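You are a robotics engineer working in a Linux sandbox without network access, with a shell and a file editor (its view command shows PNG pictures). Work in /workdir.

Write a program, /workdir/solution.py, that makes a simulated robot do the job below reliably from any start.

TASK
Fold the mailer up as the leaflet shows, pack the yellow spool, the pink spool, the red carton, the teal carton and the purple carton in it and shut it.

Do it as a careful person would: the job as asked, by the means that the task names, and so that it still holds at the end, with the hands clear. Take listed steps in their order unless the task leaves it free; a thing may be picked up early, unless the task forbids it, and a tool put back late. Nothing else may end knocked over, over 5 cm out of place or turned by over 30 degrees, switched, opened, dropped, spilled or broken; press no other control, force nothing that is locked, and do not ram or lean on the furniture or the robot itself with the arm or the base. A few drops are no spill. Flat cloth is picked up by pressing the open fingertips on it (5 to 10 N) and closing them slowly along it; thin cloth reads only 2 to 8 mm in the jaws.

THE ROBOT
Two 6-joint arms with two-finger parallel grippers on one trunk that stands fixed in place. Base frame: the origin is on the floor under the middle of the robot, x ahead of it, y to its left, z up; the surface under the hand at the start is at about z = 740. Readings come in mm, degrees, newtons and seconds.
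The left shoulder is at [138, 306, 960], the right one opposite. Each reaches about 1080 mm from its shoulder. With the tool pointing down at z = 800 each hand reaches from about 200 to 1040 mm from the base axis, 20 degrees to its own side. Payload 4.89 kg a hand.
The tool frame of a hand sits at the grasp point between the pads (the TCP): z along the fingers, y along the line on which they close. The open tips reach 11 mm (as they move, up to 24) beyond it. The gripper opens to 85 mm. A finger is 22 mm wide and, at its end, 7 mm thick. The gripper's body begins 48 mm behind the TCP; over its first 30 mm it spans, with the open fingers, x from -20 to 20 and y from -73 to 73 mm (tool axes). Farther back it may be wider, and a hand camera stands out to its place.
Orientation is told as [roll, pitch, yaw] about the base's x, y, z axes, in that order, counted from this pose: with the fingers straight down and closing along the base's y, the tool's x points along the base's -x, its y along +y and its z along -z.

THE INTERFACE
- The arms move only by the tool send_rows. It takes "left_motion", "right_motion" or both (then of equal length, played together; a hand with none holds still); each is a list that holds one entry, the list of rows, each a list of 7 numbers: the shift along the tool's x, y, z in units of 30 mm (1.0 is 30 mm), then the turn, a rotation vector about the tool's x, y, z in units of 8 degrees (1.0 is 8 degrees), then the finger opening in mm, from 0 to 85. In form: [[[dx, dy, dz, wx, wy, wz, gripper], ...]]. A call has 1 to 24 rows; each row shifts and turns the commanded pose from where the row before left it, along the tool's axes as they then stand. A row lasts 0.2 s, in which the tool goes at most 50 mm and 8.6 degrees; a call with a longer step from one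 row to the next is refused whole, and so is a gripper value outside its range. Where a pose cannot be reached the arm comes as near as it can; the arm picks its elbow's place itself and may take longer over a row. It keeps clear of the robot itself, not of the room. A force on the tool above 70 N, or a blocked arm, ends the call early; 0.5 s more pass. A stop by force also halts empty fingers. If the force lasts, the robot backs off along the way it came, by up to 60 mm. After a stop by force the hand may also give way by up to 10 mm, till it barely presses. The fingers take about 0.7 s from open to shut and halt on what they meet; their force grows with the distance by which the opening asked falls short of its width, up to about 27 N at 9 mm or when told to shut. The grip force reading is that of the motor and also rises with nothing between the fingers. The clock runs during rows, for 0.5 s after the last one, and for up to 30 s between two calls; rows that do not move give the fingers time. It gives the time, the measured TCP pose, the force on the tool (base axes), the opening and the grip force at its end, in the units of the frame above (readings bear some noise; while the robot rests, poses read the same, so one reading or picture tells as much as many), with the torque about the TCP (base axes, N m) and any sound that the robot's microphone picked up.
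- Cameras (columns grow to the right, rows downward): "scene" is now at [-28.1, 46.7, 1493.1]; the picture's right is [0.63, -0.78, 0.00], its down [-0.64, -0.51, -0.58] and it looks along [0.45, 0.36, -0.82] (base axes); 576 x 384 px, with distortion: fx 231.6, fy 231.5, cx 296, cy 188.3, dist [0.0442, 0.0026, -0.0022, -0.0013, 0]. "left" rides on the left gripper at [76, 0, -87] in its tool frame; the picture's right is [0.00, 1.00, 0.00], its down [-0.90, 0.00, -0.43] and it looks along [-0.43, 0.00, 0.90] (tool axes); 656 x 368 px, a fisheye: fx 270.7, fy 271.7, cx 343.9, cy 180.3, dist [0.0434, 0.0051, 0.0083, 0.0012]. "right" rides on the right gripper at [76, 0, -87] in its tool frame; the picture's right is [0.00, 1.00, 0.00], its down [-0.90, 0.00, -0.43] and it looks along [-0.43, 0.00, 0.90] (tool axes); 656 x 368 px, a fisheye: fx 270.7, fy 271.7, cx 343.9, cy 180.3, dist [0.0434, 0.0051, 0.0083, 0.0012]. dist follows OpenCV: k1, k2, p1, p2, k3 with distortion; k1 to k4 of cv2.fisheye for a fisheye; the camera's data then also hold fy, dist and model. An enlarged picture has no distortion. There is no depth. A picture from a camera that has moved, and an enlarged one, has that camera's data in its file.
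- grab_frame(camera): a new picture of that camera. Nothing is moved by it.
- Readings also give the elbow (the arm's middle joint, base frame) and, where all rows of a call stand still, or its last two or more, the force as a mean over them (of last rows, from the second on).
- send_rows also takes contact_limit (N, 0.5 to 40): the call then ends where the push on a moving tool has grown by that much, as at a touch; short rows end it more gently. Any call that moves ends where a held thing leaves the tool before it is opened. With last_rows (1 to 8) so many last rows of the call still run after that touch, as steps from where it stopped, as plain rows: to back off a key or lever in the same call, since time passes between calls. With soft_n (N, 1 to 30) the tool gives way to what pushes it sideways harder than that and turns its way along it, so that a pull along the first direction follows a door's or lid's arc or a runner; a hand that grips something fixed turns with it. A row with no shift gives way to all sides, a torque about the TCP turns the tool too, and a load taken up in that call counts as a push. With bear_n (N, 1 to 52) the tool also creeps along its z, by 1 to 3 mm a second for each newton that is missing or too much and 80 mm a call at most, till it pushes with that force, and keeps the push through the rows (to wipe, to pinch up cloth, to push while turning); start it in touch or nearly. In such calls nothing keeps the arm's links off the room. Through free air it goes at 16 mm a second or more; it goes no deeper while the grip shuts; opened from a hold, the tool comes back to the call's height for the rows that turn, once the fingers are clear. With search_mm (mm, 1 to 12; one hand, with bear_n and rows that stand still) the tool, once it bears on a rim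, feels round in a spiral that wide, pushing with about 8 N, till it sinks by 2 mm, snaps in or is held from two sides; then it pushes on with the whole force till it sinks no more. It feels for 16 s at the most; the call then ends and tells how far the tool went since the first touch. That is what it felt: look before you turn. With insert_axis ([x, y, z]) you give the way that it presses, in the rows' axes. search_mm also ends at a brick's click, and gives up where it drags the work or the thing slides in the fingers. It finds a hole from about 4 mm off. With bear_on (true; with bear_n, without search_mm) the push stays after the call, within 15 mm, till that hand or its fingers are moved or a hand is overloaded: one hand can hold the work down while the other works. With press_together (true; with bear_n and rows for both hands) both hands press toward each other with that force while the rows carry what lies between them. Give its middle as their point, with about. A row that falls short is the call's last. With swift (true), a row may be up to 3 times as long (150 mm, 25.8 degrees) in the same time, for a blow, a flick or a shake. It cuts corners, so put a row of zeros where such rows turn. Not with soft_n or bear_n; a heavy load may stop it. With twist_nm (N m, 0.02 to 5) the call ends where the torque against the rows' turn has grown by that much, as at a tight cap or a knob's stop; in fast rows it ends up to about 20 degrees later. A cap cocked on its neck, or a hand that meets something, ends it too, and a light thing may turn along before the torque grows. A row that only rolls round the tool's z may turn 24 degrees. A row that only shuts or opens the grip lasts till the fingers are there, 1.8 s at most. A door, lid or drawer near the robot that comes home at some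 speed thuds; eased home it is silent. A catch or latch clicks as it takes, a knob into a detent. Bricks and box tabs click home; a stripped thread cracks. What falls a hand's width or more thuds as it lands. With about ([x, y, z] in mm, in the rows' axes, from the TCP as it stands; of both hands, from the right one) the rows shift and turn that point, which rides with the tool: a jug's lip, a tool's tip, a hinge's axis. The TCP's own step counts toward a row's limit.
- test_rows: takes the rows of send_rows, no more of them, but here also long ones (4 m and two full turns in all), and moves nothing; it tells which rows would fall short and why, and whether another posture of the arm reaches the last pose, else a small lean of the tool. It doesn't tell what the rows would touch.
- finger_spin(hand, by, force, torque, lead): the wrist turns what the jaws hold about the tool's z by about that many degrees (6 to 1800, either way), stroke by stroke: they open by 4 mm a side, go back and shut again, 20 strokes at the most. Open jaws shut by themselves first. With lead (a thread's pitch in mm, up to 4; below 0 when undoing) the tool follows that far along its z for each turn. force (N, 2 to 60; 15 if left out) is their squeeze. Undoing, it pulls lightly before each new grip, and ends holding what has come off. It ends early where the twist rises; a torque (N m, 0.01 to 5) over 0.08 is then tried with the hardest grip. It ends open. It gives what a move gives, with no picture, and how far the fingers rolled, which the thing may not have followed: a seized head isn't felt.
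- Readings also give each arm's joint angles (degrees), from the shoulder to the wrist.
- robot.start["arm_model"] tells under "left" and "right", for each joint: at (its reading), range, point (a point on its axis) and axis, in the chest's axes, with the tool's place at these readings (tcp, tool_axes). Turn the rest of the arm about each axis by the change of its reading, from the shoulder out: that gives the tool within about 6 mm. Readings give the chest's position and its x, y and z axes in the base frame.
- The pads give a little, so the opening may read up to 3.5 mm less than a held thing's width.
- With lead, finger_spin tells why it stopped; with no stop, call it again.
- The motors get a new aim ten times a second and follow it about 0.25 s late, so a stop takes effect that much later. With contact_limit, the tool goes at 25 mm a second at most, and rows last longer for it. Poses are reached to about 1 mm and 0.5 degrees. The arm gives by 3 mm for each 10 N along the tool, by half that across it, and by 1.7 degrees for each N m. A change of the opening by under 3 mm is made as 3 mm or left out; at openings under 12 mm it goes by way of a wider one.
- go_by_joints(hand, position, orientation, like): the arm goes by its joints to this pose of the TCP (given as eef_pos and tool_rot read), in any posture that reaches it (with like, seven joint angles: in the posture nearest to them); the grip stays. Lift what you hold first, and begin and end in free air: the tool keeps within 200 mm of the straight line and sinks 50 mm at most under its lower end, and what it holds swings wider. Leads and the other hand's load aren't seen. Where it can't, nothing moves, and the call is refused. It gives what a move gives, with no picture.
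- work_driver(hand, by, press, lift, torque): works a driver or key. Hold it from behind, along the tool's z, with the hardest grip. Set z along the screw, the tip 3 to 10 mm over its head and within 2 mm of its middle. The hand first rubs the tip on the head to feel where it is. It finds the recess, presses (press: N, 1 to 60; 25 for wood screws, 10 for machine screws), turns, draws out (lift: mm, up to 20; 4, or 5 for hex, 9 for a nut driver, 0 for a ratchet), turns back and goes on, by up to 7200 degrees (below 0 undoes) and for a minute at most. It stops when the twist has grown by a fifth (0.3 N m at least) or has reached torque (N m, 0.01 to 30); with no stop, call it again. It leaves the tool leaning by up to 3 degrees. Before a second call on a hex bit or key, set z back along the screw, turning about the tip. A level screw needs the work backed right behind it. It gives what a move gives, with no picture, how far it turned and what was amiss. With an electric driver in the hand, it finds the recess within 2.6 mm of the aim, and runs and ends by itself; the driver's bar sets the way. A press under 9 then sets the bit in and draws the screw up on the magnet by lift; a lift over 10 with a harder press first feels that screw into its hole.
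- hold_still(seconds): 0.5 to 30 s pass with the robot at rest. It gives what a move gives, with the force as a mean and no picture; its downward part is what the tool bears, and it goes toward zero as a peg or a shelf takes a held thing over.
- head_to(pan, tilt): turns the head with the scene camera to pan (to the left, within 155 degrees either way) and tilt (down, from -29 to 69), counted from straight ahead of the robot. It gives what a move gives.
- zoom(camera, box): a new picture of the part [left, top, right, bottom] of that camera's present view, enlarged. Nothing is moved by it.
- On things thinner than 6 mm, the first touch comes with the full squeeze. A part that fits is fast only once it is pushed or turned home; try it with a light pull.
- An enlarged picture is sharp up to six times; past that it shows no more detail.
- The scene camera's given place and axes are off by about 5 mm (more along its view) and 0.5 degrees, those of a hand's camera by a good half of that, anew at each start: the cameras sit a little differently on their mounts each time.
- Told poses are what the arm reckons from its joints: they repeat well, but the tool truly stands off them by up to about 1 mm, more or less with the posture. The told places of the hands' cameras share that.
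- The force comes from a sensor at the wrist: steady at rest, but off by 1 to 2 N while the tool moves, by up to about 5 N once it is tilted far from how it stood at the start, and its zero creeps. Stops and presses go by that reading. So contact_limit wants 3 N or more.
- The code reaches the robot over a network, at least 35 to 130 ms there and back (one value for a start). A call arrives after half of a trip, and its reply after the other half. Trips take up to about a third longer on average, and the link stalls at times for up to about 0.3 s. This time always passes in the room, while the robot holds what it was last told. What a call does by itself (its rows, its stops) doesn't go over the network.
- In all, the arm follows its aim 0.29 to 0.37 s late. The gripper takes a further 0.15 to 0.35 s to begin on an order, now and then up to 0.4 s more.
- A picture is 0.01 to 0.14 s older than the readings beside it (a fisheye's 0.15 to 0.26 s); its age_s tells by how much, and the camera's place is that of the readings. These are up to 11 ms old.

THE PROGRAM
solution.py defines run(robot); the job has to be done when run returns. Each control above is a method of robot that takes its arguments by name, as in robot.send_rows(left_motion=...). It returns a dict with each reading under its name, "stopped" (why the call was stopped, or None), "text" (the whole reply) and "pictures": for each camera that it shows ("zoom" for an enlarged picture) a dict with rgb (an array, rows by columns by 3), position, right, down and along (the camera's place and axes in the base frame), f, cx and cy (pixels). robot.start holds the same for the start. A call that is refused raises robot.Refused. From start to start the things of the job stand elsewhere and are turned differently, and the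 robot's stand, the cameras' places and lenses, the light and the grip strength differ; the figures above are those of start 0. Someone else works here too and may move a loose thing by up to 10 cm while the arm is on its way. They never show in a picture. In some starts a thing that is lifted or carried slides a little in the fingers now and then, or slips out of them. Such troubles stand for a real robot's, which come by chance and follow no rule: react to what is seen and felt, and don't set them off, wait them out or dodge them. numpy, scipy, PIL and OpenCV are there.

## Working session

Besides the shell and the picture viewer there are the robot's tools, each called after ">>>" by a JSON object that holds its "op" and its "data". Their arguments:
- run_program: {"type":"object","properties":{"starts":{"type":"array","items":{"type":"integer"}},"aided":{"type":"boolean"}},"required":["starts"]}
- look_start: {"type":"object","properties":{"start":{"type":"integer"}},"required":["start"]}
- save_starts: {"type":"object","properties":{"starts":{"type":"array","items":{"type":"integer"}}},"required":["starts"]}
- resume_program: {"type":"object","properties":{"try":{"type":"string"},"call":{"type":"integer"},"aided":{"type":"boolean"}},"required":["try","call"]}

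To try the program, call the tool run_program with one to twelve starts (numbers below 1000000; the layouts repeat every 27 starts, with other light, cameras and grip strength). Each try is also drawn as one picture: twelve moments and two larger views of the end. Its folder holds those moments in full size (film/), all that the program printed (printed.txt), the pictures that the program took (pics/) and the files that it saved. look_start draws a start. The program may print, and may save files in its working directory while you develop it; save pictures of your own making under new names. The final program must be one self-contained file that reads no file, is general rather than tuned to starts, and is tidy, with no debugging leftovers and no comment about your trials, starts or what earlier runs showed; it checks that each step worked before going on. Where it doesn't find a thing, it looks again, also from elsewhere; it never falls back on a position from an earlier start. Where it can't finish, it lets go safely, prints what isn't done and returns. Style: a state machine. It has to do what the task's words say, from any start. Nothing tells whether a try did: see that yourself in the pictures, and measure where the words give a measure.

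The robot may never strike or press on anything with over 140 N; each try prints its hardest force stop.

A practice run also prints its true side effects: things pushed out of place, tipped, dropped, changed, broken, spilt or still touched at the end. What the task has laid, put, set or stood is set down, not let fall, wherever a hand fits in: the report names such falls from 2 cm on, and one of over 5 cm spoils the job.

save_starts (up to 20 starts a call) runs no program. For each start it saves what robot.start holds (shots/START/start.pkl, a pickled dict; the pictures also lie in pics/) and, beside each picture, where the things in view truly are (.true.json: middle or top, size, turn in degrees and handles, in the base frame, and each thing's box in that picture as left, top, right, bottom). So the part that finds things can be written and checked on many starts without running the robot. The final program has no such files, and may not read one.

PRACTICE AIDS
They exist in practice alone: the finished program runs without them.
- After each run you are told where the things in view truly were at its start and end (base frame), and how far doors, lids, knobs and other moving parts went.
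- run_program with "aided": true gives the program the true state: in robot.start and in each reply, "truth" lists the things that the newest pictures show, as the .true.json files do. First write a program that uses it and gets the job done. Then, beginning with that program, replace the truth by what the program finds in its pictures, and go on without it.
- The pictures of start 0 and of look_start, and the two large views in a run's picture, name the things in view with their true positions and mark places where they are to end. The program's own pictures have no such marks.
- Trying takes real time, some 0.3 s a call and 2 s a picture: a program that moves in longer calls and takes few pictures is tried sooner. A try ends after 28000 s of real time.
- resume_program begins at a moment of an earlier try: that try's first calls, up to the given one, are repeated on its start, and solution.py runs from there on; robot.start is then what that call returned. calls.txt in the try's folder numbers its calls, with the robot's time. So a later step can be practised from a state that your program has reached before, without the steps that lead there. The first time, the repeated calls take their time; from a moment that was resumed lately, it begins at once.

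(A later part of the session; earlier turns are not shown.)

```bash
cd /workdir && dev/sm 063 && dev/lg 063 311 | cut -c1-220 | head -120
```

```text
== 063_start237 |  bw=87 fw=89 iw=87 lbe=89 lfe=90 llw=93 ls=90 lid=92 lf=88 rbe=89 rfe=90 rlw=92 rs=90 wt=92
     !! FAILED pack_item dropped
     !! FAILED pack_item dropped
     !! FAILED lay_flat stopped in row 1 (left hand): the held thing left the tool; the commanded pose is now the measured one
     !! FAILED recover stopped in row 1 (left hand): the held thing left the tool; the commanded pose is now the measured one
     !! FAILED arrange stopped in row 1 (left hand): the held thing left the tool; the commanded pose is now the measured one
     Trouble trying to pack the things: dropped.
     Trouble trying to pack the things: dropped.
     Trouble trying to make room to work: stopped in row 1 (left hand): the held thing left the tool; the commanded pose is now the measured one.
== 063_start302 |  bw=87 fw=89 iw=92 lbe=90 lfe=90 llw=91 ls=90 lid=92 lf=88 rbe=91 rfe=90 rlw=94 rs=90 wt=88
     !! FAILED pack_item dropped
     !! FAILED pack_item dropped
     !! FAILED pack_item dropped
     !! FAILED pack_item dropped
     Trouble trying to pack the things: dropped.
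     Trouble trying to pack the things: dropped.
     Trouble trying to pack the things: dropped.
     Trouble trying to pack the things: dropped.
== 063_start306 |  bw=87 fw=89 iw=87 lbe=89 lfe=90 llw=92 ls=90 lid=92 lf=88 rbe=89 rfe=90 rlw=90 rs=90 wt=92
     !! FAILED pack_item dropped
     !! FAILED pack_item dropped
     !! FAILED pack_item dropped
     !! FAILED pack_item dropped
     !! FAILED lay_flat the pink spool cannot be gripped
     !! FAILED recover the pink spool cannot be gripped
     !! FAILED arrange the pink spool cannot be gripped
     Trouble trying to pack the things: dropped.
     Trouble trying to pack the things: dropped.
     Trouble trying to pack the things: dropped.
     Trouble trying to pack the things: dropped.
     Trouble trying to make room to work: the pink spool cannot be gripped.
== 063_start309 |  bw=87 fw=89 iw=85 lbe=89 lfe=90 llw=93 ls=90 lid=92 lf=88 rbe=89 rfe=90 rlw=93 rs=90 wt=94
     !! FAILED pack_item dropped
     !! FAILED pack_item dropped
     Trouble trying to pack the things: dropped.
     Trouble trying to pack the things: dropped.
== 063_start311 |  lbe=-40 lfe=-40 ls=94 rbe=-30 rfe=-30 rs=88
     !! FAILED fold_side the card has sprung back
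     !! FAILED fold_side the card has sprung back
     !! FAILED fold_side the card has sprung back
     !! FAILED fold_side the card has sprung back
     !! FAILED fold_side the card has sprung back
     !! FAILED fold_side the card has sprung back
     Trouble trying to fold up the sides: the card has sprung back.
     Trouble trying to fold up the sides: the card has sprung back.
     Trouble trying to fold up the sides: the card has sprung back.
     Trouble trying to fold up the sides: the card has sprung back.
     Trouble trying to fold up the sides: the card has sprung back.
     Trouble trying to fold up the sides: the card has sprung back.
     Not done: fold up the sides, fold in the ears, roll over the front wall and lock its tabs, crease the wings, crease the flap, fold up the back wall, pack the things, shut the lid.
== 063_start313 |  bw=38 fw=90 iw=98 lbe=94 lfe=90 llw=92 ls=89 lf=50 rbe=89 rfe=90 rlw=90 rs=89 wt=81
     !! FAILED pack_item dropped
     !! FAILED pack_item dropped
     !! FAILED pack_item dropped
     !! FAILED lay_flat the teal carton cannot be gripped
     !! FAILED recover the teal carton cannot be gripped
     !! FAILED arrange the teal carton cannot be gripped
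     !! FAILED lay_flat the teal carton cannot be gripped
     !! FAILED recover the teal carton cannot be gripped
     !! FAILED arrange the teal carton cannot be gripped
     !! FAILED lay_flat the teal carton cannot be gripped
     !! FAILED recover the teal carton cannot be gripped
     !! FAILED arrange the teal carton cannot be gripped
     !! FAILED lay_flat the teal carton cannot be gripped
     !! FAILED recover the teal carton cannot be gripped
     !! FAILED arrange the teal carton cannot be gripped
     !! FAILED pack_item dropped
     !! FAILED pack_item dropped
     !! FAILED lay_flat the pink spool cannot be gripped
     !! FAILED recover the pink spool cannot be gripped
     !! FAILED arrange the pink spool cannot be gripped
     !! FAILED lay_flat the pink spool cannot be gripped
     !! FAILED recover the pink spool cannot be gripped
     !! FAILED arrange the pink spool cannot be gripped
     Trouble trying to pack the things: dropped.
     Trouble trying to pack the things: dropped.
     Trouble trying to pack the things: dropped.
     Trouble trying to make room to work: the teal carton cannot be gripped.
     Trouble trying to make room to work: the teal carton cannot be gripped.
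     Trouble trying to make room to work: the teal carton cannot be gripped.
     Trouble trying to make room to work: the teal carton cannot be gripped.
     Trouble trying to pack the things: dropped.
     Trouble trying to pack the things: dropped.
     Trouble trying to make room to work: the pink spool cannot be gripped.
     Trouble trying to make room to work: the pink spool cannot be gripped.
     Not done: pack the things, shut the lid.
== 063_start315 |  bw=87 fw=89 iw=91 lbe=90 lfe=90 llw=92 ls=89 lid=90 lf=89 rbe=90 rfe=90 rlw=91 rs=89 wt=88
     !! FAILED pack_item dropped
     !! FAILED pack_item dropped
     !! FAILED lay_flat the yellow spool cannot be gripped
     !! FAILED recover the yellow spool cannot be gripped
     !! FAILED arrange the yellow spool cannot be gripped
     Trouble trying to pack the things: dropped.
     Trouble trying to pack the things: dropped.
     Trouble trying to make room to work: the yellow spool cannot be gripped.
== 063_start317 |  bw=87 fw=89 iw=91 lbe=89 lfe=90 llw=94 ls=90 lid=93 lf=87 rbe=89 rfe=90 rlw=91 rs=90 wt=88
     !! FAILED pack_item dropped
     Trouble trying to pack the things: dropped.
== 063_start321 |  bw=87 fw=89 iw=90 lbe=89 lfe=90 llw=90 ls=90 lid=92 lf=87 rbe=90 rfe=90 rlw=92 rs=92 wt=89
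     !! FAILED pack_item dropped
     !! FAILED pack_item dropped
     !! FAILED pack_item dropped
     !! FAILED pack_item dropped
     !! FAILED pack_item dropped
     !! FAILED lay_flat stopped in row 1 (left hand): the held thing left the tool; the commanded pose is now the measured one
     !! FAILED recover stopped in row 1 (left hand): the held thing left the tool; the commanded pose is now the measured one
     !! FAILED arrange stopped in row 1 (left hand): the held thing left the tool; the commanded pose is now the measured one
     Trouble trying to pack the things: dropped.
     Trouble trying to pack the things: dropped.
     Trouble trying to pack the things: dropped.
     Trouble trying to pack the things: dropped.
     Trouble trying to pack the things: dropped.
     Trouble trying to make room to work: stopped in row 1 (left hand): the held thing left the tool; the commanded pose is now the measured one.
== 063_start325 |  bw=87 fw=89 iw=92 lbe=89 lfe=90 llw=92 ls=90 lid=92 lf=88 rbe=89 rfe=90 rlw=92 rs=90 wt=87
     !! FAILED pack_item dropped
     !! FAILED pack_item dropped
     !! FAILED pack_item dropped
     !! FAILED pack_item dropped
     !! FAILED lay_flat stopped in row 10 (left hand): the held thing left the tool; the commanded pose is now the measured one
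     !! FAILED recover stopped in row 10 (left hand): the held thing left the tool; the commanded pose is now the measured one
     !! FAILED arrange stopped in row 10 (left hand): the held thing left the tool; the commanded pose is now the measured one
     Trouble trying to pack the things: dropped.
     Trouble trying to pack the things: dropped.
     Trouble trying to pack the things: dropped.
     Trouble trying to pack the things: dropped.
     Trouble trying to make room to work: stopped in row 10 (left hand): the held thing left the tool; the commanded pose is now the measured one.
## survey call 0 t 0.0 cpu 1
## calibrate call 3 t 0.0 cpu 3
 4 6.0 park:1589 l[-424.5 -87.8 289.7] F[0.4 -0.2 0.2] w0.0 r[417.4 -72.9 289.8] F[-0.1 0.1 0.] w0.0 | 
 6 10.8 calibrate:1689 l[3. 59.6 176.7] F[-0.1 0.3 -0.7] w0.0 | 
 8 16.3 calibrate:1689 l[-2.2 62.9 177.1] F[0.1 -0.4 0.6] w0.0 | 
 10 20.5 park:1589 l[-425. -87.8 289.9] F[0.1 0.3 -0.2] w0.0 | 
 11 25.0 calibrate:1689 r[-3.7 58.9 177.8] F[0.1 0.1 0.] w0.0 | 
 13 30.6 calibrate:1689 r[2.3 62.2 178.4] F[-0.5 -0.8 0.1] w0.0 | 
 15 34.5 park:1589 r[416.1 -72.3 290.1] F[0.1 0.6 0.] w0.0 | 
 @ calibrate [425.2 30.3 -87.3] err [-0.8 -0.7 -0.3] tilt 0 share 0.94 | 
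 errors [3.7 -2.5 1.3 -0.3 0.4 0.1] [5.8 -3. -7.6 -0.4 -0. -0.2] [-1.9 4.7 -0.1 0.4 -0.1 0.2]
 20 64.4 look_over:1711 l[-236.3 134.4 177.] F[-0.7 -0.4 -0.4] w0.0 | 
 items yellow[545. 273. 0.]e[0. -1.] pink[309. 229. 0.]e[0. 0.] red[454. -234. 168.]e[0. 1.] teal[368. -309. 8.]e[1. -2.] purple[549. -318. 24.]e[1. -1.]
## arrange call 21 t 64.4 cpu 39
## put_aside red carton call 23 t 64.4 cpu 40
## pick red carton call 23 t 64.4 cpu 46
 24 84.1 park:1589 l[-433.7 -85.2 289.7] F[0.5 0.2 0.] w0.0 | 
 25 87.0 pick:1780 r[264.9 14.6 81.7] F[0.5 0.2 -0.3] w58.7 | 
 fit red carton right [456. -235. 164.] 0.89 [2. 0.]
 27 89.2 pick:1783 r[267. 18.9 24.1] F[-0.4 0. 0.1] w58.3 | 
 fit red carton right [456. -235. 164.] 0.87 [2. 0.]
 29 90.4 take:1792 r[267. 18.9 24.2] F[-0.3 -0.2 0.1] w58.3 | 
 30 92.1 take:1794 r[267.4 18.9 0.5] F[-0.3 -0.3 0.6] w58.3 | 
 31 94.3 take:1796 r[267.3 19. 0.5] F[-0.4 0. 0.3] w35.5 | 
 32 95.2 take:1802 r[267. 19. 12.] F[-0. -0.3 -0.3] w35.5 | 
 items red[456. -235. 164.]e[2. -1.]
 33 100.2 carry:1825 r[403.9 8.8 12.1] F[-0. -0.7 0.] w35.5 | 
 34 101.1 set_down:1832 r[403.8 8.8 12.1] F[0.1 -0.1 -0.3] w35.5 | 
 35 102.6 set_down:1833 r[403.4 8.4 0.3] F[0.5 0.1 -0.1] w35.5 | stopped in row 3 (right hand): the force on the tool changed by as muc 
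 36 104.5 set_down:1839 r[403.4 8.5 0.3] F[0.5 0.1 0.] w43.1 | 
 37 106.3 set_down:1841 r[403.5 8.2 84.9] F[-0.4 0.5 0.1] w43.1 | 
 items red[452. -372. 164.]e[2. -1.]
## arrange call 37 t 106.3 cpu 50
## slide call 38 t 106.3 cpu 50
 39 112.1 slide:1959 l[126.2 -96.9 80.] F[-0.6 0.7 0.5] w0.0 r[117.4 200.4 80.7] F[-0.1 0.3 0.3] w0.0 | 
 43 114.2 slide:1963 l[126.2 -96.2 11.8] F[0.2 -0.7 -0.1] w0.0 r[118. 200.9 12.5] F[0.4 0.6 -0.4] w0.0 | 
 47 116.8 slide:1967 l[126.3 -95.9 2.7] F[-1.9 -1.2 7.3] w0.0 r[117.9 200.5 2.8] F[0.5 -1.3 6.3] w0.0 | 
 48 119.9 slide:1970 l[239.7 -45.4 2.4] F[-3.7 -0. 9.3] w0.0 r[193.8 247.9 2.6] F[-2.6 -3.1 7.1] w0.0 | 
 49 121.8 slide:1974 l[126.8 -96.7 109.9] F[0.1 -0. -0.3] w0.0 r[117.7 200.1 110.8] F[0.2 -0.2 -0.4] w0.0 | 
## arrange call 52 t 121.8 cpu 52
## slide call 55 t 121.8 cpu 53
 56 126.0 slide:1959 l[0.6 -149.1 79.8] F[0.5 -0.4 0.1] w0.0 r[0.7 272.3 80.3] F[-0.1 -0.2 -0.5] w0.0 | 
 60 127.9 slide:1963 l[0.5 -149.3 11.7] F[-0.5 0.2 0.2] w0.0 r[0.6 272.6 12.1] F[0. 0.3 0.] w0.0 | 
 64 130.6 slide:1967 l[0.9 -149.4 2.7] F[-2. -0.6 7.8] w0.0 r[0.7 273. 2.6] F[1.2 -1.5 6.2] w0.0 | 
 65 132.1 slide:1970 l[16.6 -149.1 2.6] F[-2.9 0.2 7.] w0.0 r[12. 273.2 2.6] F[-2.2 0.4 5.9] w0.0 | 
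 66 133.9 slide:1974 l[0.6 -149. 110.2] F[-0.4 0.1 -0.6] w0.0 r[0.8 272.4 110.6] F[-0. 0.5 0.3] w0.0 | 
## arrange call 69 t 133.9 cpu 54
## calibrate call 72 t 133.9 cpu 55
 73 140.8 park:1589 l[-425.5 -71.4 289.8] F[-0.2 -0.3 -0.3] w0.0 r[399.6 -216.5 290.1] F[0.1 0.2 -0.1] w0.0 | 
 75 145.6 calibrate:1689 l[4.4 57.8 177.] F[-0. 0.3 -0.2] w0.0 | 
 77 151.2 calibrate:1689 l[-0.4 61.9 177.7] F[0.4 -0.6 0.4] w0.0 | 
 79 155.4 park:1589 l[-426.1 -73.8 288.3] F[-0.2 0.3 -0.3] w0.0 | 
 80 159.8 calibrate:1689 r[-3. 60.8 177.7] F[0.1 0.3 0.9] w0.0 | 
 82 165.4 calibrate:1689 r[3.5 63. 177.6] F[-0.5 -0.2 -0.9] w0.0 | 
 84 169.8 park:1589 r[400.1 -215.8 290.9] F[0.3 0.2 -0.1] w0.0 | 
 @ calibrate [464. -68.3 -80.2] err [-0. -0.3 -0.2] tilt 0 share 0.98 | 
 errors [3.4 -2.5 2.5 -0.3 0.4 0.2] [5.1 -3.9 -7.5 -0.6 0.1 -0.2] [-1.9 4.5 -0. 0.4 -0.1 0.2]
## fold_side call 85 t 169.8 cpu 58
 86 176.2 approach:1616 l[-45.9 0.1 79.5] F[-0.4 0.1 0.6] w0.0 r[165.2 0. 80.4] F[-0.6 0.1 0.6] w0.0 | 
 90 177.9 hold:1228 l[-46.4 0.7 8.9] F[0.3 -0.1 0.5] w0.0 | 
 91 180.6 hold:1229 l[-44.8 1.1 2.5] F[-6.2 -3. 21.9] w0.0 | 
 95 183.9 lift_edge:1248 r[160.8 0.1 -0.1] F[0.9 -0.5 4.9] w0.0 | 
 96 185.5 lift_edge:1252 r[155.4 0.6 0.1] F[4.2 -0.2 4.9] w0.0 | 
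 97 186.8 lift_edge:1252 r[154.8 0.8 0.2] F[8.6 -0.8 4.9] w0.0 | 
 98 189.6 lift_edge:1258 r[144.6 0.7 28.3] F[10.3 -0.8 1.9] w0.0 | rs=37 
 99 191.1 lift_edge:1260 r[139.9 0.8 33.7] F[9.6 -0.5 3.1] w0.0 | rs=45 
 100 192.0 lift_edge:1261 r[148.3 -0.2 32.1] F[0.8 -0.2 0.] w0.0 | rs=19 
 101 193.0 fold_panel:1274 r[165.9 -0.1 12.6] F[0.2 -0.3 -0.2] w0.0 | rs=19 
 102 197.7 fold_panel:1275 r[76.7 0.6 19.9] F[7.3 -4.8 16.8] w0.0 | rbe=-28 rfe=-28 rs=147 
 104 203.7 fold_panel:1277 r[102.7 -0. 44.7] F[0.5 0.3 -1.1] w0.0 | rbe=-30 rfe=-30 rs=98 
 105 204.8 rise:1196 r[103. -0.2 80.4] F[-0.2 -0.1 -0.6] w0.0 | rbe=-30 rfe=-30 rs=88 
 106 206.2 rise:1196 l[-46.2 1.5 99.4] F[0.4 0.4 -0.4] w0.0 | rbe=-30 rfe=-30 rs=88 
## fold_side call 109 t 206.2 cpu 60
 110 209.2 approach:1616 l[-165.6 0.1 80.] F[0.9 0.3 -0.5] w0.0 r[45.7 0.7 80.3] F[0.1 -0.3 -0.6] w0.0 | rbe=-30 rfe=-30 rs=88 
 114 211.0 hold:1228 r[45.8 0.5 9.7] F[0.3 -0.5 0.] w0.0 | rbe=-30 rfe=-30 rs=88 
 115 213.7 hold:1229 r[45.3 1. 2.8] F[6.8 -5.3 24.] w0.0 | rbe=-30 rfe=-30 rs=88 
 119 217.1 lift_edge:1248 l[-161.1 -0.3 0.] F[0.5 -1.4 4.7] w0.0 | rbe=-30 rfe=-30 rs=88 
 120 218.8 lift_edge:1252 l[-156.1 0. -0.4] F[-7. -2.2 5.5] w0.0 | rbe=-30 rfe=-30 rs=88 
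 121 219.9 lift_edge:1252 l[-155.8 0.1 -0.4] F[-8.7 -2.2 5.9] w0.0 | rbe=-30 rfe=-30 rs=88 
 122 222.8 lift_edge:1258 l[-145.5 0.2 27.8] F[-11.6 -0.6 2.9] w0.0 | ls=36 rbe=-30 rfe=-30 rs=88 
 123 224.3 lift_edge:1260 l[-141. 0.4 33.] F[-12.6 -0.7 6.5] w0.0 | ls=45 rbe=-30 rfe=-30 rs=88 
 124 225.1 lift_edge:1261 l[-149.4 -0.8 31.6] F[-0.3 -0.4 0.2] w0.0 | ls=18 rbe=-30 rfe=-30 rs=88 
 125 226.2 fold_panel:1274 l[-165.5 -0.2 12.1] F[-0.9 -0.3 0.2] w0.0 | ls=18 rbe=-30 rfe=-30 rs=88 
 126 230.8 fold_panel:1275 l[-77.7 0.2 18.9] F[-11.8 -2.9 18.8] w0.0 | lbe=-30 lfe=-30 ls=148 rbe=-30 rfe=-30 rs=88 
 128 236.9 fold_panel:1277 l[-103.1 0.1 43.4] F[-0.4 -0.3 0.1] w0.0 | lbe=-33 lfe=-33 ls=99 rbe=-30 rfe=-30 rs=88 
 129 237.9 rise:1196 l[-104.3 -0.4 80.] F[-0.8 -0.1 -0.6] w0.0 | lbe=-33 lfe=-33 ls=89 rbe=-30 rfe=-30 rs=88 
 130 239.4 rise:1196 r[45.9 1.9 100.6] F[-0.1 -0.4 -0.4] w0.0 | lbe=-33 lfe=-33 ls=89 rbe=-30 rfe=-30 rs=88 
!! FAILED fold_side the card has sprung back
 134 242.7 let_go:1600 l[-103.9 -0.6 99.8] F[-1. -0. -0.4] w0.0 | lbe=-33 lfe=-33 ls=89 rbe=-30 rfe=-30 rs=88 
 135 244.7 let_go:1600 r[46.2 1.6 110.] F[-0.5 -0.1 -0.3] w0.0 | lbe=-33 lfe=-33 ls=89 rbe=-30 rfe=-30 rs=88 
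## arrange call 135 t 244.7 cpu 62
## fold_side call 138 t 244.7 cpu 63
 139 247.9 approach:1616 l[-164.6 -0.2 79.9] F[-0.4 0.1 -0.3] w0.0 r[45.1 -0.2 80.3] F[-0.5 -0.1 -0.2] w0.0 | lbe=-33 lfe=-33 ls=89 rbe=-30 rfe=-30 rs=88 
 143 249.8 hold:1228 r[45. -0.5 9.9] F[0.4 0.6 0.2] w0.0 | lbe=-33 lfe=-33 ls=89 rbe=-30 rfe=-30 rs=88 
 144 252.4 hold:1229 r[44.5 0.4 2.7] F[7.3 -5.1 24.1] w0.0 | lbe=-33 lfe=-33 ls=89 rbe=-30 rfe=-30 rs=88 
 148 254.8 fold_panel:1274 l[-164.3 0. 11.9] F[-0.6 -0.2 0.2] w0.0 | lbe=-33 lfe=-33 ls=89 rbe=-30 rfe=-30 rs=88 
 149 259.5 fold_panel:1275 l[-74.9 -0.1 15.6] F[-4.3 -2.5 9.3] w0.0 | lbe=-63 lfe=-63 ls=156 rbe=-30 rfe=-30 rs=88 
 151 265.5 fold_panel:1277 l[-101.9 -0.4 43.7] F[-0.3 -0.4 0.1] w0.0 | lbe=-37 lfe=-37 ls=100 rbe=-30 rfe=-30 rs=88 
 152 266.6 rise:1196 l[-102.3 -0.3 80.] F[0. -0.3 -0.2] w0.0 | lbe=-37 lfe=-37 ls=93 rbe=-30 rfe=-30 rs=88 
 153 268.0 rise:1196 r[44.8 0.3 99.5] F[0.9 0.1 0.1] w0.0 | lbe=-37 lfe=-37 ls=93 rbe=-30 rfe=-30 rs=88 
!! FAILED fold_side the card has sprung back
 157 271.0 let_go:1600 l[-101.8 -0.4 99.6] F[0.1 -0.4 -0.2] w0.0 | lbe=-37 lfe=-37 ls=93 rbe=-30 rfe=-30 rs=88 
 158 273.0 let_go:1600 r[45. -0.3 109.5] F[0.1 0.3 -0.4] w0.0 | lbe=-37 lfe=-37 ls=93 rbe=-30 rfe=-30 rs=88 
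## arrange call 158 t 273.0 cpu 65
## fold_side call 161 t 273.0 cpu 66
 162 275.9 approach:1616 l[-163.9 0. 79.3] F[0.3 -0.4 0.2] w0.0 r[45. 0. 80.3] F[0.2 -0.2 0.] w0.0 | lbe=-37 lfe=-37 ls=93 rbe=-30 rfe=-30 rs=88 
 166 277.8 hold:1228 r[44.8 0.3 9.9] F[0.4 0.3 0.2] w0.0 | lbe=-37 lfe=-37 ls=93 rbe=-30 rfe=-30 rs=88 
 167 280.5 hold:1229 r[44.5 0.4 2.8] F[7.1 -4.8 24.2] w0.0 | lbe=-37 lfe=-37 ls=93 rbe=-30 rfe=-30 rs=88 
 171 283.6 fold_panel:1274 l[-163.6 0.4 11.5] F[-0.5 -0. -0.2] w0.0 | lbe=-37 lfe=-37 ls=93 rbe=-30 rfe=-30 rs=88 
 172 288.2 fold_panel:1275 l[-74.4 0.7 14.8] F[-6.1 -1.3 8.7] w0.0 | lbe=-69 lfe=-70 ls=158 rbe=-30 rfe=-30 rs=88 
 174 294.2 fold_panel:1277 l[-102.1 0.5 43.4] F[-0.1 0.2 0.] w0.0 | lbe=-40 lfe=-40 ls=100 rbe=-30 rfe=-30 rs=88 
 175 295.3 rise:1196 l[-101.4 1.5 79.6] F[0.1 0.1 -0.4] w0.0 | lbe=-40 lfe=-40 ls=94 rbe=-30 rfe=-30 rs=88 
 176 296.8 rise:1196 r[44.5 0.5 100.1] F[0.2 0.6 -0.6] w0.0 | lbe=-40 lfe=-40 ls=94 rbe=-30 rfe=-30 rs=88 
!! FAILED fold_side the card has sprung back
 180 300.8 let_go:1600 l[-101.6 0.4 100.1] F[-0.1 0.4 -0.6] w0.0 | lbe=-40 lfe=-40 ls=94 rbe=-30 rfe=-30 rs=88 
 181 302.9 let_go:1600 r[44.6 0.3 110.5] F[-0.2 0.8 -0.3] w0.0 | lbe=-40 lfe=-40 ls=94 rbe=-30 rfe=-30 rs=88 
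## arrange call 181 t 302.9 cpu 68
## fold_side call 184 t 302.9 cpu 69
 185 306.0 approach:1616 l[-165.1 -1.3 80.2] F[-0.1 0. 0.] w0.0 r[44.6 0.8 80.5] F[-0.2 0.2 0.] w0.0 | lbe=-40 lfe=-40 ls=94 rbe=-30 rfe=-30 rs=88 
 189 307.8 hold:1228 r[45.6 0.2 9.2] F[0.2 0.8 0.4] w0.0 | lbe=-40 lfe=-40 ls=94 rbe=-30 rfe=-30 rs=88 
```

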